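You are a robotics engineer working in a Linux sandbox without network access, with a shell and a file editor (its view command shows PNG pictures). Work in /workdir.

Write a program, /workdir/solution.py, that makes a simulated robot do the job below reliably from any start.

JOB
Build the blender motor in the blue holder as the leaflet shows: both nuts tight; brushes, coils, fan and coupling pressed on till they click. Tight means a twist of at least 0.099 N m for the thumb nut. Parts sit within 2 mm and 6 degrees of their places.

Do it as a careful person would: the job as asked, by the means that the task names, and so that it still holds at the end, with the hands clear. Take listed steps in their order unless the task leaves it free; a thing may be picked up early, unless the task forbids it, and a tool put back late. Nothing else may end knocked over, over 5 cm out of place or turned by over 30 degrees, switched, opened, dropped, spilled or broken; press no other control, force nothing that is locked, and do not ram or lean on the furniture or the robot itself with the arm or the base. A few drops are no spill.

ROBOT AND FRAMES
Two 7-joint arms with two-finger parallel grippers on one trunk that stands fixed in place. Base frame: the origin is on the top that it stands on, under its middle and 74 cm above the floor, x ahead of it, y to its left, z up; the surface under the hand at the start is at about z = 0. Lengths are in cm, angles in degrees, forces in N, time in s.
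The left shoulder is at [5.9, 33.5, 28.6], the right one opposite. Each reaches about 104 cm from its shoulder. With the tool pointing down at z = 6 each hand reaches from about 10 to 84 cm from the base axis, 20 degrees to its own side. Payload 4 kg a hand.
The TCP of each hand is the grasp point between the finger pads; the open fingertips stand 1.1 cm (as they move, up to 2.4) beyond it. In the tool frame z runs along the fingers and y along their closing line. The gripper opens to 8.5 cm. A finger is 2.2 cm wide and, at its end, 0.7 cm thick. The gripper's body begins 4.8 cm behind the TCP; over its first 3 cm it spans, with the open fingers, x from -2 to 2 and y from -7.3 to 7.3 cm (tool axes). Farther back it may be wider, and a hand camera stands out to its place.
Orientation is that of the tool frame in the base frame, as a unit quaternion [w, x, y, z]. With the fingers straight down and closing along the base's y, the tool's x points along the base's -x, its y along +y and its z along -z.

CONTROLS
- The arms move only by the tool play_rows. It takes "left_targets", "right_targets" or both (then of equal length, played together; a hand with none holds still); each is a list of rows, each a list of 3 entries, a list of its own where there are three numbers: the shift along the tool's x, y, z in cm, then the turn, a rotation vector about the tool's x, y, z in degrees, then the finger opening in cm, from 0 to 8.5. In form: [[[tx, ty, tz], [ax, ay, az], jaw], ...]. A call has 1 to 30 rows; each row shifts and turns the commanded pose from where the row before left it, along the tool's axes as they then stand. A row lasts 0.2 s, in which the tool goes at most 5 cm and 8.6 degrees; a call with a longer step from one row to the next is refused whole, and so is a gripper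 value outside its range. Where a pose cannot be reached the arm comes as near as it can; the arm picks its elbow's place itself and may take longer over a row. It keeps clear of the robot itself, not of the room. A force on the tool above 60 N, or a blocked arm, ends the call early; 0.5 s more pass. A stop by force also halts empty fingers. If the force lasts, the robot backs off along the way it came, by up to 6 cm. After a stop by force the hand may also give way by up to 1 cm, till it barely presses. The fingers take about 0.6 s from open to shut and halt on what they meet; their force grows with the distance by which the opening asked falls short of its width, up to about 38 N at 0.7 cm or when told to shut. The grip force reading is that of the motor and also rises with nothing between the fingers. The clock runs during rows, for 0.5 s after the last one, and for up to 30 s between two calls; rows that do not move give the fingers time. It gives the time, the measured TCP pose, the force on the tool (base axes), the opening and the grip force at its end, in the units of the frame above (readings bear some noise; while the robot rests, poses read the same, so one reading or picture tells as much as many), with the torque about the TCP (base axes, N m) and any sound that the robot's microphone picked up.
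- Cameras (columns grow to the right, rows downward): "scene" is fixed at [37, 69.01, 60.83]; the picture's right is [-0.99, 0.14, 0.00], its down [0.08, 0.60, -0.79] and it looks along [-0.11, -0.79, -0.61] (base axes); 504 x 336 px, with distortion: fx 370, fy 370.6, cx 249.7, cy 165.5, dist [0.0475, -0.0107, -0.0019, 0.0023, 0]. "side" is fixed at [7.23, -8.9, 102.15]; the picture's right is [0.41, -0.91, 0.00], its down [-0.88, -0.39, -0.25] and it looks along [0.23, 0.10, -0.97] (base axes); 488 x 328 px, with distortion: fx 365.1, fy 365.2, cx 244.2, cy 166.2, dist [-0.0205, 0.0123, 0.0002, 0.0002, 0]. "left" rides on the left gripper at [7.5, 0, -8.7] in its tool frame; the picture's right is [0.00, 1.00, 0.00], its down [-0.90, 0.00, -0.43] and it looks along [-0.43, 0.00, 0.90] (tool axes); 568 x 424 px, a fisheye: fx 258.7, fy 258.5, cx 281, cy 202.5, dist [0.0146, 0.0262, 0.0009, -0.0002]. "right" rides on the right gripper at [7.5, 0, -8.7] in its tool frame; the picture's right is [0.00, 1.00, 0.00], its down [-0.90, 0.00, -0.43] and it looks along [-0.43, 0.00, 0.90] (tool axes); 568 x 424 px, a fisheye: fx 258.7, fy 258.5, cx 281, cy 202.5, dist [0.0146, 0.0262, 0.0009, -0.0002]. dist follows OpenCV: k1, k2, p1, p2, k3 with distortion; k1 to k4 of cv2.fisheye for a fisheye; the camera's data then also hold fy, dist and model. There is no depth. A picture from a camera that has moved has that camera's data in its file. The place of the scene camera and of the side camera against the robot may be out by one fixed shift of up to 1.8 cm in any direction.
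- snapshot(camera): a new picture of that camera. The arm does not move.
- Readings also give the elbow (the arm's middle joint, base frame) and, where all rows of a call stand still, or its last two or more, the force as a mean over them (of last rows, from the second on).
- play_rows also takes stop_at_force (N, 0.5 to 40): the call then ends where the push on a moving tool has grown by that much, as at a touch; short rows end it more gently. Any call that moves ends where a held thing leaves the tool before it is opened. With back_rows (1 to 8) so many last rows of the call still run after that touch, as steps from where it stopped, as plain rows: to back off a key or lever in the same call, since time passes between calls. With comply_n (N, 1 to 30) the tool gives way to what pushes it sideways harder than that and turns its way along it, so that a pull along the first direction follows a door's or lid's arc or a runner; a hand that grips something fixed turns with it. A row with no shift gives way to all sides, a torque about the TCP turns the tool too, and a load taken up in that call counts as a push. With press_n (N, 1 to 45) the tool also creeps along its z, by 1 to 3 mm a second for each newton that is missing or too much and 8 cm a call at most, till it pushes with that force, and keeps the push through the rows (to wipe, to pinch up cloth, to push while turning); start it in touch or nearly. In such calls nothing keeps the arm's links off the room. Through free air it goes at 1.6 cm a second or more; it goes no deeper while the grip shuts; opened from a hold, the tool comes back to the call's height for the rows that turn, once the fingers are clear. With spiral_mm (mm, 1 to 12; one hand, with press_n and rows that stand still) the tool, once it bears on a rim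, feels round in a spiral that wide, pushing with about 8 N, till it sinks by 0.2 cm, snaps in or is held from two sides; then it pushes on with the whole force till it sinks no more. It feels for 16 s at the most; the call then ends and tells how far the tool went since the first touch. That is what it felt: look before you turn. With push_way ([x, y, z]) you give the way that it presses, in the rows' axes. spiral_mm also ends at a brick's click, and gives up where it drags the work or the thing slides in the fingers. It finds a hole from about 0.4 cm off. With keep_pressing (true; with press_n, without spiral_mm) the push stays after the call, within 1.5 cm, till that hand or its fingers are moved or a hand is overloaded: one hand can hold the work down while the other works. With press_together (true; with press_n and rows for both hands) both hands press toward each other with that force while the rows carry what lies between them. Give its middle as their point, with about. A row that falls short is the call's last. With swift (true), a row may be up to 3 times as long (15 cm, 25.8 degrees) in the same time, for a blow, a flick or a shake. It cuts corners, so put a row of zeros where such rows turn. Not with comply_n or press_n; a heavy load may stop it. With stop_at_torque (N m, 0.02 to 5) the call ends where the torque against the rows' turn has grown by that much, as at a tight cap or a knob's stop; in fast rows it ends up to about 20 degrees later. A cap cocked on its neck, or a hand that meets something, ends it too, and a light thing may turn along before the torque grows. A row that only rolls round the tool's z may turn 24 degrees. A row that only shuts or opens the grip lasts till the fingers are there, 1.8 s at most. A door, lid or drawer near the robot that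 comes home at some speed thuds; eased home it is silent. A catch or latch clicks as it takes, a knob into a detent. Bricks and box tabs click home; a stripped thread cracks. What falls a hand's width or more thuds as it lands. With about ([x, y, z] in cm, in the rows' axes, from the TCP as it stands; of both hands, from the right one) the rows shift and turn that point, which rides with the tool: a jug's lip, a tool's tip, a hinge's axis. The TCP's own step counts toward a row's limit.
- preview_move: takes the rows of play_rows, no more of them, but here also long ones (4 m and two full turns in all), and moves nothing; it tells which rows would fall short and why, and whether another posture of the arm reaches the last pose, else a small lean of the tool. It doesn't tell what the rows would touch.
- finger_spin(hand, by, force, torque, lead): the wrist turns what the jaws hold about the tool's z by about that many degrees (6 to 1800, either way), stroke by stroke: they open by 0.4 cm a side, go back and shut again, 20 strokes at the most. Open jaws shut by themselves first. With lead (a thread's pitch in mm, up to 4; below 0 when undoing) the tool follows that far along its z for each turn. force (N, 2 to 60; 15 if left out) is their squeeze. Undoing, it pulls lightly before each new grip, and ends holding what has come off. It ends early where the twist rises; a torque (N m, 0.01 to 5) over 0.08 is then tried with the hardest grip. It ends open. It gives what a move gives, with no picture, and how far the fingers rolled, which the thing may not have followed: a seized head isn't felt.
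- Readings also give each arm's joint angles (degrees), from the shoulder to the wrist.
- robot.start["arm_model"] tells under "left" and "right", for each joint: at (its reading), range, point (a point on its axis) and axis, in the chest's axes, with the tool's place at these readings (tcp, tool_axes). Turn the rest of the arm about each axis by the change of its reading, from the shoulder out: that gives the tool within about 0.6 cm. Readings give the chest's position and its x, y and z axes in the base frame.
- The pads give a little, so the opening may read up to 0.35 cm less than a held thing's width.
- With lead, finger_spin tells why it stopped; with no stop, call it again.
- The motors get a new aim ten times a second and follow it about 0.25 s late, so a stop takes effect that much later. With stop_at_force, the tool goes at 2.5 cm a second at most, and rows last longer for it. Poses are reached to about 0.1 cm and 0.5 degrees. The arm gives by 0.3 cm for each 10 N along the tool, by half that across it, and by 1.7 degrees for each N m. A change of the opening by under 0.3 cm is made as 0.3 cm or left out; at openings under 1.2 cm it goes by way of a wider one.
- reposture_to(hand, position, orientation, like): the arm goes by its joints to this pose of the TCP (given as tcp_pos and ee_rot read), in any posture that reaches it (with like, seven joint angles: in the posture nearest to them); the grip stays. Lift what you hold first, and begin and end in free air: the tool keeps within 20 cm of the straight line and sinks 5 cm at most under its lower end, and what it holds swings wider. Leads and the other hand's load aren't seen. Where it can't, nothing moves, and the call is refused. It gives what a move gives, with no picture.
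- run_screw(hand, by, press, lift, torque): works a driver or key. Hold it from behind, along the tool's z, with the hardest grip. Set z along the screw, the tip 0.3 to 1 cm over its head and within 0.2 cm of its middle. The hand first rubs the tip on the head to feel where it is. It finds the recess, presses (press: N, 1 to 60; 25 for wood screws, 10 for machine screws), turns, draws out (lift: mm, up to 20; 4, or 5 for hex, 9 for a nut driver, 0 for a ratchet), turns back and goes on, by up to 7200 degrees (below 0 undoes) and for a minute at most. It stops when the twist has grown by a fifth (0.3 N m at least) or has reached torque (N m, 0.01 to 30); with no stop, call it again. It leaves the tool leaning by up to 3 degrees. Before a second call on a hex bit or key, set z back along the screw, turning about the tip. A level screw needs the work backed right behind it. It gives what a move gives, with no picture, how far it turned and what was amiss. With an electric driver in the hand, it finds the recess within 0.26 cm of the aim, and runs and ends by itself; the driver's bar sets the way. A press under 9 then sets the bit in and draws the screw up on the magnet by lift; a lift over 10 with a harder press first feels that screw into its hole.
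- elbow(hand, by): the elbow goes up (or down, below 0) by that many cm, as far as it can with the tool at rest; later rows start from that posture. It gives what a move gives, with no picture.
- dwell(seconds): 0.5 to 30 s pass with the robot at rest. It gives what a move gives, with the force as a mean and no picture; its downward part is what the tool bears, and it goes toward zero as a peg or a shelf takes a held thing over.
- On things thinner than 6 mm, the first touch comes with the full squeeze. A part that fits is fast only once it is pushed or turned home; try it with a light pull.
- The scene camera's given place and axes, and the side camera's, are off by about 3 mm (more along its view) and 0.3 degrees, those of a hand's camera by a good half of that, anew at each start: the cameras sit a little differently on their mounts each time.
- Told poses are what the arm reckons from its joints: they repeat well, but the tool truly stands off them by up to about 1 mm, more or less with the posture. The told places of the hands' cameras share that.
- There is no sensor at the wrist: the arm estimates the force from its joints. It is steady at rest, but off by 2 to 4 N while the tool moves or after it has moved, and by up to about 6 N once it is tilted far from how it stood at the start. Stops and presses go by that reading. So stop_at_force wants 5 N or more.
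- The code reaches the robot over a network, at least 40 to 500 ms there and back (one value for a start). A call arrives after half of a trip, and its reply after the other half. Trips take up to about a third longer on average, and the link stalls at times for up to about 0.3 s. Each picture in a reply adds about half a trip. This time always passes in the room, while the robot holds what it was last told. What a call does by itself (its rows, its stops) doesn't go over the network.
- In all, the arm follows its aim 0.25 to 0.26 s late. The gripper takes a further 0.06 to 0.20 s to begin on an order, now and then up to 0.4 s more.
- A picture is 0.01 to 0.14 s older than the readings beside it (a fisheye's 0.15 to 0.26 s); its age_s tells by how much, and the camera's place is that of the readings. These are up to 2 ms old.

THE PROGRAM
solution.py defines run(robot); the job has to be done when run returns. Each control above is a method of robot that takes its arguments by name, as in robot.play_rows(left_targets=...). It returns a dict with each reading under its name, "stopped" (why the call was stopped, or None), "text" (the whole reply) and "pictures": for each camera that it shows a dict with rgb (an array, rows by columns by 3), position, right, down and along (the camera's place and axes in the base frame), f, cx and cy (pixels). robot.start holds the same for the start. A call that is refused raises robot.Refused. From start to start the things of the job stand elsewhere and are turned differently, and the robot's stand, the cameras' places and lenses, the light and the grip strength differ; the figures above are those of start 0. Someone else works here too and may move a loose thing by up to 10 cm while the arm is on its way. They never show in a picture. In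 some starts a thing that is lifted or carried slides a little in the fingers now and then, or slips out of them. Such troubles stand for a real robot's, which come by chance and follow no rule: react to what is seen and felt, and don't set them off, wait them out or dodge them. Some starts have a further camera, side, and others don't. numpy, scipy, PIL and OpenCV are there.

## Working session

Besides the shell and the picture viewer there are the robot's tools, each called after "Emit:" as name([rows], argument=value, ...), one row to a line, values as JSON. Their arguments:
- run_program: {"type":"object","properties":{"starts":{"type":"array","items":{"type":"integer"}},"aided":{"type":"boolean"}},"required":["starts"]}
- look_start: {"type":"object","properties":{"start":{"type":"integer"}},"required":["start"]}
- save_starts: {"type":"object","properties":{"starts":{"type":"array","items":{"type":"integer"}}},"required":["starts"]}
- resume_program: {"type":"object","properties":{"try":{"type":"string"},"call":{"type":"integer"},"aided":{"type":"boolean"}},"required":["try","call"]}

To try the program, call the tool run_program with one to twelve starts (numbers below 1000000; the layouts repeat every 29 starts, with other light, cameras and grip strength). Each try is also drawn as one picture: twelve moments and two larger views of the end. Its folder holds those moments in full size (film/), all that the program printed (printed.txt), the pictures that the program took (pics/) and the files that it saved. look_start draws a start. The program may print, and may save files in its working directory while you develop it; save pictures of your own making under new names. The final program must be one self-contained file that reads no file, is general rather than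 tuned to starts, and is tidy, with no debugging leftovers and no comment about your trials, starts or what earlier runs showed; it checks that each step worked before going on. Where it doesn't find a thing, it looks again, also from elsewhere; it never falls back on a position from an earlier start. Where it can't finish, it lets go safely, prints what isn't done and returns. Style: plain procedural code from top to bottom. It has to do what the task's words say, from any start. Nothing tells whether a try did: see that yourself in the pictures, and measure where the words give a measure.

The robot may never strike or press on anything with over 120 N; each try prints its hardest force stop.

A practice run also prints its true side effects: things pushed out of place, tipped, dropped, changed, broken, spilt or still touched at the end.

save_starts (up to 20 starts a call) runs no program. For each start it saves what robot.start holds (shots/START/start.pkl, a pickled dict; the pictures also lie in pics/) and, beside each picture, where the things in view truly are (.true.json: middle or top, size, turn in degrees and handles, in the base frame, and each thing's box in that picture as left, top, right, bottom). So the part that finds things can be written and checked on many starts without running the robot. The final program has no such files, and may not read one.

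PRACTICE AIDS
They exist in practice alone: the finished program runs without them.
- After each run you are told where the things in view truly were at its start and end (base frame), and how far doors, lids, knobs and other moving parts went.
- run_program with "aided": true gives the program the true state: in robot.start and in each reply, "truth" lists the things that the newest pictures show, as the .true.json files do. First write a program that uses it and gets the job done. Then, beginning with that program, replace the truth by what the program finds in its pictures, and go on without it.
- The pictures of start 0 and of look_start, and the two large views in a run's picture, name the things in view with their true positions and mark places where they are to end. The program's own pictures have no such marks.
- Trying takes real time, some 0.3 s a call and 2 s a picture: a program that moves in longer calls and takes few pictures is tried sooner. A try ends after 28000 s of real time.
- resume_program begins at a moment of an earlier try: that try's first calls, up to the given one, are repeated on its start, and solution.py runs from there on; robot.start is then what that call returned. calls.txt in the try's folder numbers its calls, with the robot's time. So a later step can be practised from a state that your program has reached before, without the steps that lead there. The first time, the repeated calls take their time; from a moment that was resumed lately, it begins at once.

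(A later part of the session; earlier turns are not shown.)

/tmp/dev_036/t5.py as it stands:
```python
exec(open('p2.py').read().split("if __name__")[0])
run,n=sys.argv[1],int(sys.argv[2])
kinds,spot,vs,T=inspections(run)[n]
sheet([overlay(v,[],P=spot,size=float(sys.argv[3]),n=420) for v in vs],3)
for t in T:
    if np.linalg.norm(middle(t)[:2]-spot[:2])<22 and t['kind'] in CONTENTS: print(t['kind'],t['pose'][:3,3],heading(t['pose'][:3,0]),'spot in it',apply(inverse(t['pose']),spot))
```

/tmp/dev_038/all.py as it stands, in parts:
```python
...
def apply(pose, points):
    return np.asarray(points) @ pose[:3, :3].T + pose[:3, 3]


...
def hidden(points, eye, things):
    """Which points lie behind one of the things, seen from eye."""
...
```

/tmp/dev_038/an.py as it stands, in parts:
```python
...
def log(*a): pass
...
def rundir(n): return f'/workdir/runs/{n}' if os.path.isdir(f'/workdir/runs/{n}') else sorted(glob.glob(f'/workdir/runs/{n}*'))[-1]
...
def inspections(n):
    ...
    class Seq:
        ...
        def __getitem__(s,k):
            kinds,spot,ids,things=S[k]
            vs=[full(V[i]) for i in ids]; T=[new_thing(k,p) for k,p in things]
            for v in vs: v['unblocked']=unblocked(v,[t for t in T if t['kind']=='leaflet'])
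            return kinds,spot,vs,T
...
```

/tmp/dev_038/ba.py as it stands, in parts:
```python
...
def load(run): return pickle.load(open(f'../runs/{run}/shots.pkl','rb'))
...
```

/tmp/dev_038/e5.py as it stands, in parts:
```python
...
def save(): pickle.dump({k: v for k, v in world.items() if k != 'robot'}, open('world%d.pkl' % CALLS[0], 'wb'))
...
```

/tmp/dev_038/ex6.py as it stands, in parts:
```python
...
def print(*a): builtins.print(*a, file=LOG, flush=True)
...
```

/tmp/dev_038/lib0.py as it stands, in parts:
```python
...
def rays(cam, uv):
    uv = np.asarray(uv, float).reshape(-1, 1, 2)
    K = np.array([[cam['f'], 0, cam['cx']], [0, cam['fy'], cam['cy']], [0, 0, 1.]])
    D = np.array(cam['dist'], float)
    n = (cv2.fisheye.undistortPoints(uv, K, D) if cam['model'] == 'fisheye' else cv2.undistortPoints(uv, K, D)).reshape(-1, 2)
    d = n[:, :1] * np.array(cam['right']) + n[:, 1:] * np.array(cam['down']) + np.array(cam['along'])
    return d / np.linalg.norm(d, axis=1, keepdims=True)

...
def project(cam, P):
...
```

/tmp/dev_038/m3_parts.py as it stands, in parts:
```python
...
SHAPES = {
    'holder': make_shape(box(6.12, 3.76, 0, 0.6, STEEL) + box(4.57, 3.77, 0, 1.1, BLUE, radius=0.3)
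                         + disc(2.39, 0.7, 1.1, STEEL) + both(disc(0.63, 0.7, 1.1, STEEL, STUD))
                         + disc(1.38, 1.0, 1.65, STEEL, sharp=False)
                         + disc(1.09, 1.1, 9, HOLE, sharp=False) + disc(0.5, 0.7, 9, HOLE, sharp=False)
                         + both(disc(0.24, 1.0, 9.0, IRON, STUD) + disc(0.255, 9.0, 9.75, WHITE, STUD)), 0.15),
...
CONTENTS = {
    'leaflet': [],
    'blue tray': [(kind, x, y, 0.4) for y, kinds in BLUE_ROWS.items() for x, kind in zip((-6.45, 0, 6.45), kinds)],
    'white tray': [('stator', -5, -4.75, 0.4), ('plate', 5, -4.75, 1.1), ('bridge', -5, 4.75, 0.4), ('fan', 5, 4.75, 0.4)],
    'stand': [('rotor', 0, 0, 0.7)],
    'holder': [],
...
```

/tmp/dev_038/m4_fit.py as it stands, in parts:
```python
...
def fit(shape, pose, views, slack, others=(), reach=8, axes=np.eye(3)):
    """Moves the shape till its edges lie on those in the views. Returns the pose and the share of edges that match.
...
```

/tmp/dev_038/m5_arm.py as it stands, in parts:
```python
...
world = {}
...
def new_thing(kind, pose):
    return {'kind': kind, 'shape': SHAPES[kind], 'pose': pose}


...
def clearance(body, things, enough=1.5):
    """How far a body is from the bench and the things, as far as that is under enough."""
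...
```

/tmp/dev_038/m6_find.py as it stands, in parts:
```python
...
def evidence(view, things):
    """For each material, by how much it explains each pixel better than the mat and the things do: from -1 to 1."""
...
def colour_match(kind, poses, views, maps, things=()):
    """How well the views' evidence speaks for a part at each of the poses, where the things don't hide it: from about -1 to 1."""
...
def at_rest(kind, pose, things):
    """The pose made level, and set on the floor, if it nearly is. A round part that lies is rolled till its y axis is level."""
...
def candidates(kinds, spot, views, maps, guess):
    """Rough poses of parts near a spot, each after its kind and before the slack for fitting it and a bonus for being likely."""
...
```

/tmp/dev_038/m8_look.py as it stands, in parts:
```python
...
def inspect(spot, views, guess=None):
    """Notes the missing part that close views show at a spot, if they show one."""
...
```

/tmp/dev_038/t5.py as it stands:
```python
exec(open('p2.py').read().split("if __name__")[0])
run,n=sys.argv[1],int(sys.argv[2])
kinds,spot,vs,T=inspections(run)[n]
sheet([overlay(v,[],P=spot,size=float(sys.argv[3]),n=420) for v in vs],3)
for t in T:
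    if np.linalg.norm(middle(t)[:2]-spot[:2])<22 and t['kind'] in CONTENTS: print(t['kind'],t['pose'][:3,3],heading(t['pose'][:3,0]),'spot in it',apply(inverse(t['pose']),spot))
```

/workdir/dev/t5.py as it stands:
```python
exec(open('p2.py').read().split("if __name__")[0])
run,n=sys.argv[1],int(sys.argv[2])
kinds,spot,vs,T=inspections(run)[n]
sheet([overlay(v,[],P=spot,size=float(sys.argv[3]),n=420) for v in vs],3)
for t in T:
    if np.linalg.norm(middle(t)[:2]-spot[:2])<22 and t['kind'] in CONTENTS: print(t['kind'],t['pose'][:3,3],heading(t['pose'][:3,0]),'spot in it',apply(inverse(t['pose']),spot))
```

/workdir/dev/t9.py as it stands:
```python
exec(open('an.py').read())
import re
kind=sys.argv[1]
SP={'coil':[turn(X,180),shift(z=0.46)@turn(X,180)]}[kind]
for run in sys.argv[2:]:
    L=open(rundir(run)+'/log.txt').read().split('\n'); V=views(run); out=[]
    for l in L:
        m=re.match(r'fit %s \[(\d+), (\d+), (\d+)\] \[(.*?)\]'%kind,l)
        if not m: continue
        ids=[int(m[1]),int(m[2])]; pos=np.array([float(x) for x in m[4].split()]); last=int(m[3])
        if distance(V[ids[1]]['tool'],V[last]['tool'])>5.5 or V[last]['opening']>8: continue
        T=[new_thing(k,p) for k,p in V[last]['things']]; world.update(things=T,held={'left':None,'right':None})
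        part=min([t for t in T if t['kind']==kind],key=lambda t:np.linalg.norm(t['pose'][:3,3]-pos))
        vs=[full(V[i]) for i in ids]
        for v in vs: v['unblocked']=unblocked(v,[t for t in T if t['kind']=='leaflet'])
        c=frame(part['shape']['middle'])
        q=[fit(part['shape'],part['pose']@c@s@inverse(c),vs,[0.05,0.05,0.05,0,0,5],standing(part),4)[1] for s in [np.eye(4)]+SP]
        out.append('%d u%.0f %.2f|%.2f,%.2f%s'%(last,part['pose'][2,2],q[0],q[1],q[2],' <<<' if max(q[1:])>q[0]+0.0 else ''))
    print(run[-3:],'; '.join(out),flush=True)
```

```bash
cd /workdir/dev; sed -i "s/^SP=.*/SP={'coil':[turn(X,180),shift(z=0.46)@turn(X,180)],'coupling':[turn(X,180),shift(z=0.3)@turn(X,180)],'fan':[turn(X,180),turn(Z,15)],'brush':[turn(Z,90),shift(z=0.5)@turn(X,180)]}[kind]/" t9.py; for k in coupling fan brush; do echo == $k; ls ../runs | grep "^03[79]" | xargs -P 2 -n 12 python3 t9.py $k 2>&1 | cut -c1-250 | paste -sd' ' | fold -w 4000; done
```

```text
== coupling
228 207 u1 0.74|0.31,0.30 230 231 u1 0.85|0.36,0.38 319 223 u1 0.83|0.37,0.42; 229 u1 0.82|0.37,0.41 321 345 u1 0.77|0.34,0.32 254 231 u1 0.89|0.37,0.43 323  255 221 u1 0.80|0.32,0.35 324  327  265 203 u1 0.81|0.38,0.38 266 208 u1 0.74|0.33,0.32 267 190 u1 0.75|0.35,0.34 329 243 u1 0.85|0.39,0.40; 249 u1 0.79|0.39,0.34 332 222 u1 0.73|0.34,0.36 268 211 u1 0.83|0.34,0.39 269 204 u1 0.79|0.36,0.37 272 258 u1 0.80|0.36,0.34 337 215 u1 0.79|0.35,0.35; 231 u0 0.78|0.44,0.38; 237 u-0 0.71|0.39,0.39; 244 u1 0.66|0.36,0.35 339  284 227 u1 0.82|0.34,0.35 343 284 u1 0.79|0.30,0.30 288 234 u1 0.80|0.36,0.43 345 218 u1 0.83|0.38,0.40; 224 u1 0.74|0.30,0.30 347 247 u1 0.84|0.37,0.35; 259 u1 0.69|0.32,0.31
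== fan
228 200 u1 0.76|0.49,0.55 319 215 u1 0.70|0.46,0.53 230 226 u1 0.70|0.42,0.51 321 340 u1 0.57|0.36,0.45 323  324  254 224 u1 0.73|0.46,0.54 327  329 236 u1 0.75|0.43,0.54 255 168 u1 0.70|0.43,0.50; 216 u1 0.68|0.39,0.54 332 217 u1 0.71|0.44,0.52 265 196 u1 0.70|0.45,0.52 337 208 u1 0.71|0.42,0.52 339  266 203 u1 0.77|0.45,0.58 343 276 u1 0.64|0.40,0.50 267 185 u1 0.70|0.44,0.52 345 211 u1 0.78|0.48,0.55 347 239 u1 0.69|0.41,0.51 268 204 u1 0.67|0.42,0.48 269 199 u1 0.79|0.50,0.58 272 249 u1 0.72|0.44,0.54 284 220 u1 0.56|0.36,0.46 288 225 u1 0.67|0.40,0.50
== brush
228 93 u1 0.73|0.41,0.52; 100 u1 0.68|0.37,0.43; 107 u-0 0.67|0.35,0.41; 114 u1 0.59|0.28,0.42 319 100 u0 0.60|0.37,0.48; 107 u1 0.63|0.43,0.46; 114 u-0 0.70|0.43,0.40; 124 u1 0.66|0.42,0.45 321 93 u-0 0.73|0.56,0.39; 100 u0 0.68|0.32,0.40; 107 u1 0.71|0.43,0.54; 116 u-0 0.73|0.46,0.36; 123 u1 0.65|0.33,0.43 230 101 u-0 0.64|0.56,0.40; 108 u-0 0.68|0.46,0.35; 115 u1 0.72|0.36,0.54; 124 u0 0.81|0.59,0.37; 130 u-0 0.70|0.45,0.39; 137 u1 0.63|0.41,0.49 254 86 u0 0.75|0.62,0.38; 93 u-0 0.77|0.61,0.34; 100 u-0 0.70|0.45,0.37; 106 u-0 0.66|0.34,0.42; 113 u1 0.65|0.44,0.50; 122 u-0 0.73|0.44,0.42; 129 u1 0.66|0.42,0.46 323 121 u-0 0.70|0.47,0.42; 128 u-0 0.65|0.36,0.49; 140 u-0 0.80|0.63,0.45; 147 u-0 0.79|0.46,0.55; 154 u1 0.69|0.43,0.56; 161 u0 0.70|0.45,0.39; 171 u1 0.58|0.34,0.44 255 82 u0 0.70|0.54,0.36; 89 u-0 0.74|0.56,0.34; 96 u-0 0.71|0.47,0.36; 103 u1 0.61|0.38,0.42; 110 u-0 0.71|0.39,0.36; 117 u1 0.67|0.33,0.47 324 99 u-0 0.80|0.56,0.44; 159 u-0 0.73|0.46,0.41; 166 u1 0.73|0.37,0.54; 173 u-1 0.67|0.36,0.59; 180 u-1 0.69|0.33,0.46; 187 u0 0.67|0.43,0.38; 194 u1 0.75|0.40,0.56 265 82 u-0 0.72|0.41,0.41; 89 u-0 0.63|0.34,0.47; 96 u1 0.63|0.27,0.39; 103 u0 0.70|0.41,0.37; 110 u1 0.62|0.26,0.39 327 100 u-0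 0.75|0.61,0.41; 107 u-0 0.71|0.45,0.40; 113 u-0 0.67|0.36,0.46; 120 u1 0.65|0.34,0.48; 127 u0 0.76|0.47,0.39; 134 u1 0.59|0.38,0.36 266 82 u0 0.77|0.65,0.39; 89 u-0 0.70|0.47,0.38; 96 u1 0.59|0.39,0.41; 103 u-1 0.70|0.41,0.58; 110 u-1 0.65|0.37,0.48; 117 u-0 0.70|0.48,0.37; 124 u1 0.67|0.39,0.49 329 136 u0 0.67|0.37,0.36; 143 u1 0.68|0.39,0.48; 150 u0 0.73|0.39,0.48; 157 u1 0.67|0.46,0.51 267 82 u-0 0.66|0.43,0.33; 89 u1 0.70|0.42,0.52; 96 u-0 0.75|0.38,0.50; 103 u1 0.62|0.39,0.46 332 81 u0 0.61|0.42,0.39; 101 u1 0.59|0.49,0.37; 108 u1 0.63|0.38,0.41; 115 u-0 0.67|0.53,0.42; 122 u-0 0.69|0.47,0.37; 129 u1 0.60|0.41,0.43 268 82 u-0 0.63|0.42,0.36; 89 u1 0.62|0.35,0.48; 96 u-0 0.66|0.47,0.38; 103 u0 0.71|0.45,0.39; 110 u1 0.65|0.40,0.49 337 99 u0 0.66|0.43,0.38; 106 u1 0.63|0.48,0.48; 113 u-1 0.60|0.41,0.44; 120 u0 0.61|0.33,0.39; 127 u1 0.70|0.40,0.49 339  269 82 u-0 0.73|0.55,0.40; 89 u-0 0.76|0.45,0.40; 96 u1 0.71|0.44,0.53; 103 u0 0.79|0.46,0.43; 110 u1 0.65|0.31,0.48 343 111 u-0 0.72|0.51,0.44; 117 u0 0.74|0.64,0.42; 124 u0 0.69|0.43,0.37; 131 u1 0.67|0.32,0.45; 138 u-0 0.73|0.50,0.45; 144 u1 0.66|0.35,0.54 272 99 u-0 0.76|0.48,0.41; 106 u1 0.65|0.42,0.46; 115 u-0 0.74|0.39,0.50; 127 u-1 0.66|0.29,0.41; 134 u0 0.73|0.47,0.40; 141 u1 0.68|0.33,0.49 345 88 u-0 0.80|0.50,0.58; 102 u1 0.58|0.27,0.39; 111 u-0 0.74|0.63,0.41; 118 u-0 0.68|0.43,0.38; 125 u1 0.55|0.25,0.38 284 82 u-0 0.77|0.54,0.42; 89 u-0 0.69|0.52,0.37; 96 u-0 0.73|0.42,0.39; 103 u1 0.63|0.43,0.46; 110 u-0 0.71|0.46,0.45; 117 u1 0.65|0.37,0.48 347 110 u0 0.63|0.43,0.37; 117 u1 0.55|0.36,0.40; 129 u-0 0.72|0.55,0.36; 136 u0 0.78|0.40,0.47; 143 u1 0.66|0.39,0.50; 152 u-0 0.64|0.41,0.46; 159 u1 0.68|0.28,0.48 288 93 u-0 0.64|0.60,0.44; 100 u-0 0.65|0.41,0.43; 107 u1 0.69|0.36,0.56; 114 u0 0.82|0.67,0.42; 121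 u-0 0.75|0.46,0.42; 128 u1 0.70|0.48,0.50
```

```bash
cd /workdir/dev; grep -n "=== step\|DROP\|TROUBLE\|^inspect" ../runs/039_start324/log.txt | sed 's/array(//g; s/  */ /g' | cut -c1-150 | sed -n '8,75p'
```

```text
213:=== step bearing 1 call 109
244:inspect [50.04 5.17 1.87] ('bearing', [50.07, 5.02, 1.48]), [-0., -0., 1.]), [0.39, 0.77, 1.08]))
271:=== step bearing 2 call 146
272:=== step long spacer 0 call 146
327:=== step long spacer 1 call 182
328:=== step long spacer 0 call 182
352:DROP long spacer [22.77 4.52 6.58]
356:TROUBLE the long spacer slipped out
357:=== step long spacer 1 call 199
381:inspect [22.77 4.5 1.4 ] ('long spacer', [22.77, 4.45, 1.4 ]), [-0., 0., 1.]), [0.18, 0.64, 0.73]))
433:=== step long spacer 2 call 243
434:=== step stator 0 call 243
466:DROP stator [58.21 6.14 12.37]
470:TROUBLE the stator slipped out
471:=== step stator 1 call 270
494:inspect [58.24 6.13 1. ] None
526:inspect [65.1 0.1 1.9] ('stator', [65.29, -0.26, 2.8 ]), [-1., 0., 0.]), [0.39, 0.48, 0.68]))
558:TROUBLE the fingers did not get hold of the stator
559:=== step stator 2 call 318
587:inspect [65.32 -0.3 2.8 ] ('stator', [65.29, -0.43, 2.8 ]), [-1., 0., 0.]), [0.46, 0.49, 0.72]))
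624:TROUBLE the fingers did not get hold of the stator
625:=== step stator 3 call 354
655:inspect [65.25 -0.36 2.8 ] ('stator', [65.25, -0.44, 2.8 ]), [-1., 0., 0.]), [0.44, 0.48, 0.7 ]))
688:TROUBLE the fingers did not get hold of the stator
689:=== step stator 4 call 390
715:inspect [65.14 -0.49 2.8 ] ('stator', [65.27, -0.48, 2.8 ]), [-1., 0., -0.]), [0.48, 0.48, 0.72]))
744:TROUBLE the fingers did not get hold of the stator
745:=== step stator 5 call 419
771:inspect [65.28 -0.45 2.8 ] ('stator', [65.27, -0.47, 2.8 ]), [-1., -0., 0.]), [0.47, 0.51, 0.74]))
805:TROUBLE the fingers did not get hold of the stator
806:=== step stator 6 call 453
834:inspect [65.32 -0.38 2.8 ] ('stator', [65.3 , -0.49, 2.76]), [ 0.75, -0.66, 0. ]), [0.6 , 0.63, 0.75]))
866:TROUBLE something near the brush has moved
867:=== step stator 7 call 481
891:inspect [74.71 -0.84 0.9 ] ('fan', [77.31, 0.55, 0.9 ]), [ 0., -0., 1.]), [0.68, 0.7 , 1. ]))
956:=== step stator 8 call 528
1006:=== step stator 9 call 560
1058:=== step stator 10 call 595
1059:=== step short spacer 0 call 595
1087:DROP short spacer [16.98 11.41 6.89]
1091:TROUBLE the short spacer slipped out
1092:=== step short spacer 1 call 617
1117:inspect [16.99 11.39 1.4 ] ('short spacer', [16.94, 11.37, 0.9 ]), [0., 0., 1.]), [0.61, 0.71, 1.01]))
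1166:=== step short spacer 2 call 662
1167:=== step short spacer 0 call 662
1220:=== step short spacer 1 call 696
1221:=== step rotor 0 call 696
1243:DROP rotor [50.01 4.95 19.97]
1247:TROUBLE the rotor slipped out
1248:=== step rotor 1 call 716
1279:inspect [49.99 4.97 6.8 ] ('rotor', [50.12, 5.08, 6.7 ]), [-0., 0., 1.]), [0.08, 0.56, 0.72]))
1280:=== step plate 0 call 731
1305:DROP plate [61.91 5.56 19.27]
1309:TROUBLE the plate slipped out
1310:=== step plate 1 call 750
1347:inspect [61.9 5.61 1. ] ('plate', [61.92, 5.11, 0.2 ]), [ 0., -0., 1.]), [1.27, 0.8 , 1.1 ]))
1396:=== step plate 2 call 800
1397:=== step brush 0 call 800
1448:=== step brush 1 call 839
1502:=== step brush 2 call 879
1550:=== step brush 3 call 910
1602:=== step brush 4 call 945
1655:=== step brush 5 call 984
1707:=== step brush 6 call 1022
1723:TROUBLE the brush is not where it was
1724:=== step brush 7 call 1034
1754:inspect [50.06 6.81 7.39] ('brush', [50.14, 6.88, 7.55]), [-0., 0., 1.]), [0.32, 0.66, 0.92]))
1776:=== step brush 8 call 1065
```

```bash
cd /workdir/dev; n=$(grep -n "DROP bridge" ../runs/039_start324/log.txt | tail -1 | cut -d: -f1); sed -n "$n,\$p" ../runs/039_start324/log.txt | grep -v "^   \. \|^vantage" | sed 's/array(//g; s/  */ /g' | cut -c1-140 | head -50; grep -n "^inspect" ../runs/039_start324/log.txt | awk -v n=$n -F: '{i++; if ($1>n && !d) {print "first insp index", i-1; d=1}}'; grep -n "^inspect" ../runs/039_start324/log.txt | grep -n "stator" | cut -c1-50
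```

```text
DROP bridge [68.44 7.2 19.26]
forget bridge [68.47 7.2 19.23]
TROUBLE the bridge slipped out
=== step bridge 1 call 1106
fit white tray [211, 212, 213] [78.13 5.43 0. ] moved [-0.08 0.08 0. ] [ 0. -0. 0.01] q 0.761
 ? guess bridge 0.0
outline bridge [0. 0. 1.] 0.253 [69.97 8.3 0.4 ] 4.0
outline bridge [0. 0. 1.] 0.27 [69.97 8.3 0.4 ] 4.0
 ? bridge 0 [0. 0. 1.] [69.94 8.26 1.55] match 0.383 q 0.368 0.368
 ? bridge -0.05 [ 0.03 -0.22 0.97] [68.4 8.3 -0.07] match 0.712 q 0.246 -0.212
outline bridge [0. 0.54 0.84] 0.217 [69.88 9.32 0.75] 8.0
outline bridge [0. 0.54 0.84] 0.223 [69.78 9.32 0.75] 8.0
 ? bridge 0 [-0. 0.54 0.84] [69.87 8.77 1.7 ] match 0.251 q 0.293 0.219
 ? bridge -0.05 [-0.14 0.31 0.94] [68.53 8.4 0.38] match 0.717 q 0.226 -0.141
outline bridge [ 0. 0. -1.] 0.165 [70.07 8.3 2.7 ] 4.0
outline bridge [ 0. 0. -1.] 0.154 [70.07 8.3 2.7 ] 4.0
 ? bridge 0 [ 0. -0. -1.] [70.11 8.34 1.55] match 0.371 q 0.301 0.297
 ? bridge -0.05 [-0. 0. -1.] [68.47 7.85 1.22] match 0.721 q 0.255 0.329
outline bridge [-0.8 0.6 0. ] 0.262 [67.99 4.94 2.84] -78.0
outline bridge [-0.8 0.6 0. ] 0.23 [65.46 3.89 4.06] 106.0
 ? bridge 0 [-0.8 0.6 -0. ] [66.63 4.03 4.08] match -0.469 q 0.237 -0.011
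 ? bridge -0.05 [-0.68 0.59 0.43] [68.41 9.54 -0.35] match 0.197 q 0.221 -1.206
outline bridge [-0.8 -0.6 0. ] 0.285 [64.94 5.37 2.84] -78.0
outline bridge [-0.8 -0.6 0. ] 0.228 [64.89 5.01 2.44] -70.0
 ? bridge 0 [-0.8 -0.6 -0. ] [66.21 5.48 2.43] match -0.315 q 0.26 0.002
 ? bridge -0.05 [-0.54 -0.45 0.71] [68.9 7.81 0.38] match 0.53 q 0.248 -0.587
inspect [68.47 7.2 1.4 ] None
fit white tray [214, 215, 216] [78.16 5.23 0. ] moved [ 0.04 -0.2 -0. ] [-0. -0. -0.12] q 0.743
fit white tray [217, 218, 219] [78.13 5.45 0. ] moved [-0.04 0.22 0. ] [-0. 0. -0.04] q 0.726
outline bridge [0. 0. 1.] 0.243 [70. 8.3 0.4] 4.0
outline bridge [0. 0. 1.] 0.244 [70. 8.3 0.4] 4.0
 ? bridge 0 [ 0. -0. 1.] [69.97 8.28 1.55] match 0.333 q 0.409 0.384
 ? bridge -0.05 [-0. 0. 1.] [68.24 8.2 -0.09] match 0.691 q 0.256 -0.115
outline bridge [0. 0.54 0.84] 0.195 [69.91 9.42 0.75] 8.0
outline bridge [0. 0.54 0.84] 0.203 [69.81 9.42 0.75] 8.0
 ? bridge 0 [-0. 0.54 0.84] [69.86 8.81 1.74] match 0.238 q 0.305 0.227
 ? bridge -0.05 [-0.07 -0.12 0.99] [68.55 8.02 -0.24] match 0.707 q 0.257 -0.299
outline bridge [ 0. 0. -1.] 0.139 [70.1 8.2 2.7] 4.0
outline bridge [ 0. 0. -1.] 0.118 [70.2 8.2 2.7] 4.0
 ? bridge 0 [ 0. 0. -1.] [70.17 8.32 1.55] match 0.39 q 0.314 0.319
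 ? bridge -0.05 [-0.25 -0.09 -0.96] [68.66 8.61 0.85] match 0.651 q 0.237 0.171
outline bridge [-0.8 0.6 0. ] 0.254 [67.84 5.86 2.84] -82.0
outline bridge [-0.8 0.6 0. ] 0.238 [67.91 5.52 4.06] -74.0
 ? bridge 0 [-0.8 0.6 -0. ] [66.78 5.26 4.02] match -0.598 q 0.182 -0.135
 ? bridge -0.05 [-0.55 0.51 -0.66] [68.9 8.71 0.55] match 0.31 q 0.267 -0.519
outline bridge [-0.8 -0.6 0. ] 0.288 [64.88 5.66 2.84] -78.0
outline bridge [-0.8 -0.6 0. ] 0.218 [65.42 5.61 2.44] -70.0
 ? bridge 0 [-0.8 -0.6 -0. ] [66.42 5.91 2.41] match -0.282 q 0.236 -0.029
 ? bridge -0.05 [-0.6 -0.46 0.65] [68.22 8.27 0.82] match 0.564 q 0.228 -0.425
inspect [68.4 8.2 1.2] None
first insp index 18
8:526:inspect [65.1  0.1  1.9] ('stator', array([6
9:587:inspect [65.32 -0.3   2.8 ] ('stator', array
10:655:inspect [65.25 -0.36  2.8 ] ('stator', arra
11:715:inspect [65.14 -0.49  2.8 ] ('stator', arra
12:771:inspect [65.28 -0.45  2.8 ] ('stator', arra
13:834:inspect [65.32 -0.38  2.8 ] ('stator', arra
```

```bash
cd /workdir/dev; n=$(grep -n "DROP rotor" ../runs/039_start339/log.txt | tail -1 | cut -d: -f1); sed -n "$n,\$p" ../runs/039_start339/log.txt | grep -v "^   \. \|^vantage" | sed 's/array(//g; s/  */ /g' | cut -c1-140 | head -40; grep -n "^inspect" ../runs/039_start339/log.txt | awk -v n=$n -F: '{i++; if ($1>n && !d) {print "first insp index", i-1; d=1}}'; cat m4_fit.py
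```

```text
DROP rotor [44.89 9.9 19.91]
forget rotor [44.9 9.89 19.96]
TROUBLE the rotor slipped out
=== step rotor 1 call 410
fit holder [81, 82, 83] [44.93 10.09 0. ] moved [0.01 0.19 0. ] [-0. -0. 0.07] q 0.601
 ? guess rotor 0.185
 ? rotor 0.12 [-0. -0. 1.] [44.86 9.95 6.41] match -0.078 q 0.357 0.288
 ? rotor 0.12 [-0. -0. 1.] [44.86 9.92 6.7 ] match -0.065 q 0.35 0.359
 ? rotor 0.12 [-0. -0. 1.] [44.87 9.93 7.17] match -0.029 q 0.325 0.357
 ? rotor 0.12 [-0. -0. 1.] [44.89 9.87 7.65] match -0.022 q 0.307 0.317
 ? rotor 0 [-0. -0. 1.] [45.04 11.04 6.69] match 0.006 q 0.328 0.127
 ? rotor -0.05 [-0.03 0.23 0.97] [45.03 10.67 9.19] match 0.079 q 0.473 0.42
 ? rotor 0 [1. 0. 0.] [45.55 10.39 2.13] match -0.077 q 0.258 -0.326
 ? rotor -0.05 [ 0.61 -0. 0.8 ] [44.55 10.57 7.69] match 0.027 q 0.297 -0.047
 ? rotor 0 [1. 0. 0.] [45.52 10.46 2.14] match -0.061 q 0.277 -0.251
 ? rotor -0.05 [0.71 0. 0.7 ] [45.56 11.02 6.2 ] match -0.047 q 0.246 -0.149
 ? rotor 0 [ 0. 0. -1.] [45.02 10.41 6.7 ] match -0.102 q 0.322 0.179
 ? rotor -0.05 [-0.03 0.16 -0.99] [44.53 9.91 3.92] match 0.125 q 0.443 -0.569
inspect [44.92 9.9 6.8 ] None
fit holder [84, 85, 86] [44.86 10.14 0. ] moved [-0.07 0.05 -0. ] [-0. -0. 0.01] q 0.674
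fit holder [87, 88, 89] [44.92 10.07 0. ] moved [ 0.06 -0.07 0. ] [-0. -0. 0.04] q 0.65
 ? rotor 0 [ 0. -0. 1.] [42.92 10.44 6.71] match 0.028 q 0.259 -0.339
 ? rotor -0.05 [-0.02 -0.08 1. ] [45.43 10.72 -0.26] match 0.0 q 0.274 -2.91
 ? rotor 0 [ 1. -0. 0.] [45.57 10.95 2.13] match -0.041 q 0.25 -0.362
 ? rotor -0.05 [ 0.99 0. -0.15] [43.6 10.27 -1.42] match -0.014 q 0.329 -1.081
 ? rotor 0 [ 1. 0. -0.] [45.58 10.67 2.12] match -0.037 q 0.258 -0.351
 ? rotor -0.05 [ 0.97 0. -0.24] [45.13 10.82 1.87] match -0.046 q 0.301 -0.345
 ? rotor 0 [ 0. -0. -1.] [45.57 10.98 6.72] match -0.048 q 0.287 0.072
 ? rotor -0.05 [-0.03 0.15 -0.99] [45.26 10.66 4.33] match 0.049 q 0.334 -0.515
inspect [44.7 10.3 0.6] None
fit white tray [98, 99, 100] [72.67 8.5 0. ] moved [ 0.04 0.12 -0. ] [-0. -0. -0.04] q 0.666
fit bridge [98, 99, 100] [75.76 2.17 0.4 ] moved [ 0.01 0.03 -0. ] [ 0. -0. -0.02] q 0.594
 ? rotor 0 [0. 0. 1.] [72.7 0.05 6.4 ] match -0.108 q 0.196 0.142
 ? rotor -0.05 [ 0.08 -0.16 0.98] [72.75 -0.01 5.85] match -0.113 q 0.278 0.015
 ? rotor 0 [1. 0. 0.] [65.88 -0.88 1.82] match -0.086 q 0.204 -0.162
 ? rotor -0.05 [ 0.97 0. -0.24] [66.2 -0.89 1.55] match -0.157 q 0.288 -0.284
 ? rotor 0 [ 1. -0. -0.] [72.61 -0.2 1.83] match -0.337 q 0.19 0.011
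 ? rotor -0.05 [ 0.99 -0. -0.17] [72.16 0.3 5.55] match -0.242 q 0.246 -0.675
 ? rotor 0 [-0. -0. -1.] [73.33 0.52 6.4 ] match -0.103 q 0.179 0.128
 ? rotor -0.05 [ 0.17 -0.07 -0.98] [72.95 0.03 2.02] match -0.114 q 0.347 -1.73
first insp index 6
# ---------------------------------------------------------------- fitting a shape's edges to pictures

GAMMA = 2.2
SEEN = 0.38         # the share of a thing's edges that must match for it to count as seen
SURE = 0.56         # the same, where nothing else speaks for it


def middle(thing):
    return apply(thing['pose'], thing['shape']['middle'])


def hidden(points, eye, things):
    """Which points lie behind one of the things, seen from eye."""
    result = np.zeros(len(points), bool)
    ways, lengths = unit(eye - points), np.linalg.norm(eye - points, axis=1)
    for thing in things:
        if thing.get('kind') == 'backdrop':
            continue
        shape, offset, to_local = thing['shape'], middle(thing) - points, inverse(thing['pose'])
        along = np.maximum((offset * ways).sum(1), 0)
        index = np.flatnonzero(~result & (np.linalg.norm(offset - along[:, None] * ways, axis=1) < shape['reach']))
        gone, end = np.maximum(along - shape['reach'], 0.06), np.minimum(along + shape['reach'], lengths - 3)
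        while len(index):
            room = gap(shape, apply(to_local, points[index] + gone[index, None] * ways[index]))
            result[index] = room < -0.012
            gone[index] += np.maximum(room, np.minimum(0.06 + 0.15 * gone[index], 0.25))
            index = index[~result[index] & (gone[index] < end[index])]
    return result


def in_picture(view, points):
    pixels = project(view, points)
    height, width = view['image'].shape[:2]
    inside = (pixels > 4).all(-1) & (pixels < [width - 5, height - 5]).all(-1)
    return inside & (np.linalg.norm(pixels - view['centre'], axis=-1) < 1.05 * view['focal'][0])


def visible_edges(shape, pose, view, others):
    """The shape's edge points that the view shows."""
    eye = view['pose'][:3, 3]
    edges = shape['edges']
    facing = (unit(apply(inverse(pose), eye) - edges[:, :3]) * edges[:, 6:9]).sum(1)
    edges = edges[np.abs(facing) <= edges[:, 9]]
    points = apply(pose, edges[:, :3])
    keep = in_picture(view, points) & (np.abs((unit(eye - points) * (edges[:, 3:6] @ pose[:3, :3].T)).sum(1)) < 0.95)
    keep[keep] = ~hidden(points[keep], eye, [{'shape': shape, 'pose': pose}] + others + view['hand'])
    return edges[keep]


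def edge_profiles(view, points, tangents, reach):
    """Pixels and normals of edge points, and how steeply the picture changes across them, every half pixel."""
    pixels = project(view, points)
    along = unit(project(view, points + 0.02 * tangents) - pixels)
    normals = along[:, ::-1] * [1, -1]
    offsets = np.arange(-reach - 1, reach + 1.01, 0.5)[:, None, None] * normals[:, None, None]
    lines = pixels[:, None, None] + offsets + np.array([[-0.8], [0], [0.8]]) * along[:, None, None]
    light = (np.maximum(sample(view['image'], lines), 0) ** GAMMA).mean(2)
    steepness = np.linalg.norm(light[:, 2:] - light[:, :-2], axis=-1)
    return pixels, normals, steepness / (GAMMA * (light.mean((1, 2))[:, None] + 0.01) ** (1 - 1 / GAMMA))


def nearest_steps(profiles):
    """For each profile the offset in pixels of its likeliest step, and how clear that is."""
    before, here, after = profiles[:, :-2], profiles[:, 1:-1], profiles[:, 2:]
    offsets = (np.arange(here.shape[1]) - here.shape[1] // 2) / 2
    merit = np.where((here >= before) & (here > after), np.sqrt(here) * np.exp(-(offsets / offsets[-1]) ** 2), 0)
    pick = np.arange(len(profiles)), merit.argmax(1)
    bend = np.minimum(before[pick] - 2 * here[pick] + after[pick], -1e-6)
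    offsets = offsets[pick[1]] + np.clip(0.25 * (before[pick] - after[pick]) / bend, -0.25, 0.25)
    return offsets, (merit[pick] > 0) * here[pick] ** 2 / (here[pick] ** 2 + 0.025 ** 2)


def best_trial(slopes, profiles, slack):
    """Of many small moves, the one that puts most edge points on steps."""
    stride, centre = len(slopes) // 500 + 1, profiles.shape[1] // 2
    slopes, profiles = slopes[::stride], profiles[::stride]
    peaks = np.pad((profiles / (maximum_filter1d(profiles, 7) + 0.025)) ** 2, ((0, 0), (1, 1)))
    random, step = np.random.default_rng(0), np.zeros((1, 6))
    for spread in (1.3, 0.5, 0.2):
        trials = np.concatenate([step, np.repeat(step, 1500 // len(step), 0) + spread * slack * random.normal(size=(1500, 6))])
        columns = np.clip(np.rint(2 * trials @ slopes.T).astype(int) + centre + 1, 0, 2 * centre + 2)
        scores = peaks[np.arange(len(peaks)), columns].mean(1) - 0.004 * ((trials / slack) ** 2).sum(1)
        step = trials[np.argsort(-scores)[:10]]
    return step[0]


def fit(shape, pose, views, slack, others=(), reach=8, axes=np.eye(3)):
    """Moves the shape till its edges lie on those in the views. Returns the pose and the share of edges that match.

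    slack tells how far it is expected to be off, along the given axes and then round them; reach is the same in pixels.
    """
    slack = np.concatenate([slack[:3], np.radians(slack[3:])]) + 1e-5
    pivot, start, total = apply(pose, shape['middle']), pose, np.zeros(6)
    for stage, reach in enumerate((reach, 2, 1.5, 1.5)):
        if stage < 2:
            seen = [(view, visible_edges(shape, pose, view, list(others))) for view in views]
            seen = [(view, edges) for view, edges in seen if len(edges) > 8]
            if not seen:
                return start, 0.0
        slopes, profiles = [], []
        for view, edges in seen:
            points = apply(pose, edges[:, :3])
            pixels, normals, profile = edge_profiles(view, points, edges[:, 3:6] @ pose[:3, :3].T, reach)
            gradient = np.stack([((project(view, points + 1e-3 * axis) - pixels) * normals).sum(1) for axis in axes.T], 1) * 1e3
            slopes.append(np.hstack([gradient, np.cross((points - pivot) @ axes, gradient)]))
            profiles.append(profile)
        slopes, profiles = np.concatenate(slopes), np.concatenate(profiles)
        if stage == 0:
            step = best_trial(slopes, profiles, slack)
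        else:
            (offsets, clear), step = nearest_steps(profiles), np.zeros(6)
            for scale in reach * np.array([0.6, 0.4, 0.3, 0.3]):
                weighted = slopes.T * clear / (1 + ((offsets - slopes @ step) / scale) ** 2) ** 2
                step = np.linalg.solve(weighted @ slopes + np.diag(slack ** -2), weighted @ offsets - total / slack ** 2)
        total += step
        pose = frame(pivot + axes @ total[:3]) @ turn(axes @ total[3:], np.degrees(1)) @ frame(-pivot) @ start
    return pose, np.mean(clear * np.exp(-((offsets - slopes @ step) / 0.8) ** 2))
```

```bash
cd /workdir/dev; python3 t5.py 039_start324 18 9; cp /tmp/v.png /tmp/a.png; python3 t5.py 039_start339 6 16; python3 -c "
from PIL import Image
a,b=Image.open('/tmp/a.png'),Image.open('/tmp/v.png'); c=Image.new('RGB',(a.width,a.height+b.height)); c.paste(a,(0,0)); c.paste(b,(0,a.height)); c.save('/tmp/v.png')"; ls ../runs/039_start324 | head -20 | paste -sd' '; cat p2.py | head -30
```

```text
white tray [78.129  5.433  0.   ] -164.9170699973846 spot in it [ 8.868 -4.225  1.4  ]
holder [50.08   5.054 -0.   ] -0.021449609044366196 spot in it [18.386  2.157  1.4  ]
stand [46.201 -4.311  0.   ] -0.5832524982540785 spot in it [-1.428 14.201  6.8  ]
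holder [44.926 10.095  0.   ] 179.94811783714303 spot in it [0.008 0.191 6.8  ]
calls.txt film film.png inspect.pkl log.txt pics printed.txt solution.py views.pkl world1022.pkl world1034.pkl world1065.pkl world1083.pkl world109.pkl world1106.pkl world146.pkl world182.pkl world199.pkl world243.pkl world270.pkl
exec(open('an.py').read())
import time
def log(*a): pass
def load(fn):
    d,kind,place,_=pickle.load(open(fn,'rb')); world.update(d); world['inspected']=[]; world['failed']=[]
    for t in world['things']+world['lost']: t['shape']=SHAPES[t['kind']]
def first_world(n): return sorted(glob.glob(rundir(n)+'/world*.pkl'),key=lambda f:int(f.split('world')[-1][:-4]))[0]
if __name__=='__main__':
  load(first_world(sys.argv[1])); spot=np.array(eval(sys.argv[2]),float); rnd=np.random.default_rng(1)
  for kind in sys.argv[3].split(',') if len(sys.argv)>3 else GRIPS:
    world['things']=[t for t in world['things'] if t['kind']!=kind]
    for n,att in enumerate(ATTITUDES[kind]):
      for rep in range(int(sys.argv[4]) if len(sys.argv)>4 else 1):
        if n==2 and kind not in TWO_FOLD or n==3 and kind in EITHER_WAY_UP or n==0 and kind not in ('plate','bridge','fan','rotor'): continue
        p=new_thing(kind,att); p['pose']=at_rest(kind,shift(*spot)@turn(Z,rnd.uniform(0,360))@laid_down(kind,att),standing())
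        world['things'].append(p); t0=time.time(); print(kind,att[2,:3].round(1),end=': ')
        for k in range(4):
            plan=plan_regrip(p)
            if not plan: print('NONE',end=' '); break
            p['pose']=plan['goal']; drop=lowest(p); p['pose']=shift(z=-drop*(kind!='rotor' or p['pose'][2,2]<0.9))@p['pose']
            print(plan['hand'][0],'%.0f w%.1f c%.2f p%.1f'%plan['dbg'],'drop %.2f up %.1f'%(drop,p['pose'][2,2]),end=' > ')
            if p['pose'][2,2]>0.9 or kind=='fan' and p['pose'][2,2]>0.2: break
            if kind=='bridge' and p['pose'][2,2]>0.2: p['pose']=shift(*middle(p)[:2])@turn(Z,heading(p['pose'][:3,0]))@laid_down(kind,turn(X,33*np.sign(p['pose'][2,1])))
        world['things'].pop(); print(' %.0fs'%(time.time()-t0),flush=True)
```

View /tmp/v.png

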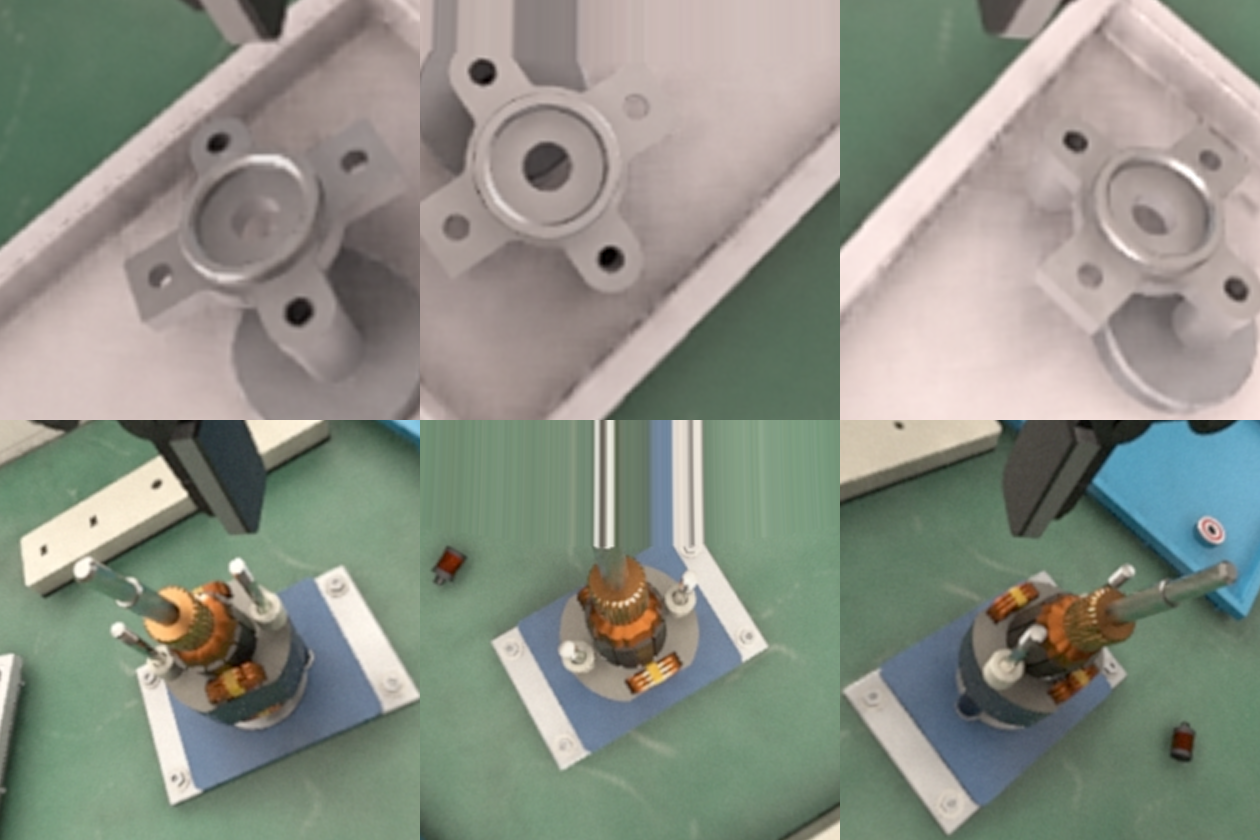

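```bash
cd /workdir/dev; cat > t10.py <<'EOF'
exec(open('an.py').read())
import re
def cases(run):
    L=open(rundir(run)+'/log.txt').read().split('\n'); I=inspections(run); n=-1; lost=[]
    for l in L:
        if l.startswith('=== step'):
            d=pickle.load(open(rundir(run)+'/world%s.pkl'%l.split()[-1],'rb'))[0]; lost=d['lost']
            for t in lost: t['shape']=SHAPES[t['kind']]
        if not l.startswith('inspect'): continue
        n+=1; guess=lost.pop() if lost else None
        yield n,l[l.index(']')+2:].replace('array',''),guess,I
def setup(I,n):
    kinds,spot,vs,T=I[n]; world.update(things=T,held={'left':None,'right':None})
    for t in T:
        if t['kind'] in CONTENTS: world[t['kind']]=t
    return kinds,spot,vs,T
def judge(kind,pose,slack,bonus,views,maps,things):
    pose,_=fit(SHAPES[kind],pose,views,slack,things,6)
    pose,quality=fit(SHAPES[kind],at_rest(kind,pose,things),views,[0.05,0.05,0,0,0,2],things,3)
    match=colour_match(kind,pose[None],views,maps,things)[0]
    return 0.5*min(match,0.6)+quality-0.5*abs(clearance(new_thing(kind,pose),things))+bonus,kind,pose,match,quality
def fmt(o): return '%s %s %s m%.2f q%.2f s%.2f'%(o[1],apply(o[2],SHAPES[o[1]]['middle']).round(1),o[2][2,:3].round(2),o[3],o[4],o[0])
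if __name__=='__main__':
  for arg in sys.argv[1:]:
    run,_,only=arg.partition(':')
    for n,was,guess,I in cases(run):
        if only and n!=int(only) or not only and not was.startswith('None'): continue
        kinds,spot,vs,T=setup(I,n)
        if not vs: continue
        maps=[evidence(v,T) for v in vs]
        for view,values in zip(vs,maps):
            eye,pixels=view['pose'][:3,3],np.argwhere(view['unblocked'].T)
            pixels=pixels[np.linalg.norm(pixels-project(view,spot),axis=1)<45]; ways=rays(view,pixels)
            behind=hidden(eye+ways*(eye[2]-spot[2])/np.maximum(-ways[:,2:],0.1),eye,T); values[:,pixels[behind,1],pixels[behind,0]]=0
        O=sorted([judge(*c,vs,maps,T) for c in candidates(kinds,spot,vs,maps,guess)],key=lambda o:-o[0])
        P=[]
        for o in O[:2]:
            for s in (1,1,0.5): o=max(o,judge(o[1],o[2],s*np.array([0.25]*3+[6]*3),-0.05,vs,maps,T),key=lambda o:o[0])
            P.append(o)
        print(run[-3:],n,fmt(O[0]),'->',fmt(max(P,key=lambda o:o[0])),flush=True)
EOF
time python3 t10.py 039_start324:18 039_start324:19 039_start339:6 039_start321:9; for r in ../runs/03[79]*; do grep -c "^inspect.*None" $r/log.txt; done | paste -sd' '
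```

```text
324 18 bridge [69.9  8.3  1.5] [0. 0. 1.] m0.38 q0.37 s0.37 -> bridge [70.   8.3  2. ] [0.16 0.01 0.99] m0.34 q0.69 s0.79
324 19 bridge [70.   8.3  1.5] [ 0. -0.  1.] m0.33 q0.41 s0.38 -> bridge [70.   8.3  1.9] [0.16 0.01 0.99] m0.30 q0.69 s0.77
339 6 rotor [45.  10.7  9.2] [-0.03  0.23  0.97] m0.08 q0.47 s0.42 -> rotor [45.  10.6  8.9] [-0.04  0.23  0.97] m0.13 q0.51 s0.44
321 9 bearing [26.9  5.4  0.8] [-0.  0.  1.] m0.68 q0.62 s0.92 -> bearing [26.9  5.4  0.8] [-0.  0.  1.] m0.68 q0.62 s0.92
1 0 0 0 0 0 0 0 0 2 1 1 0 2 24 22 27 2 1 2 27 3 1 2
real	0m23.328s
user	0m32.256s
sys	0m0.512s
```

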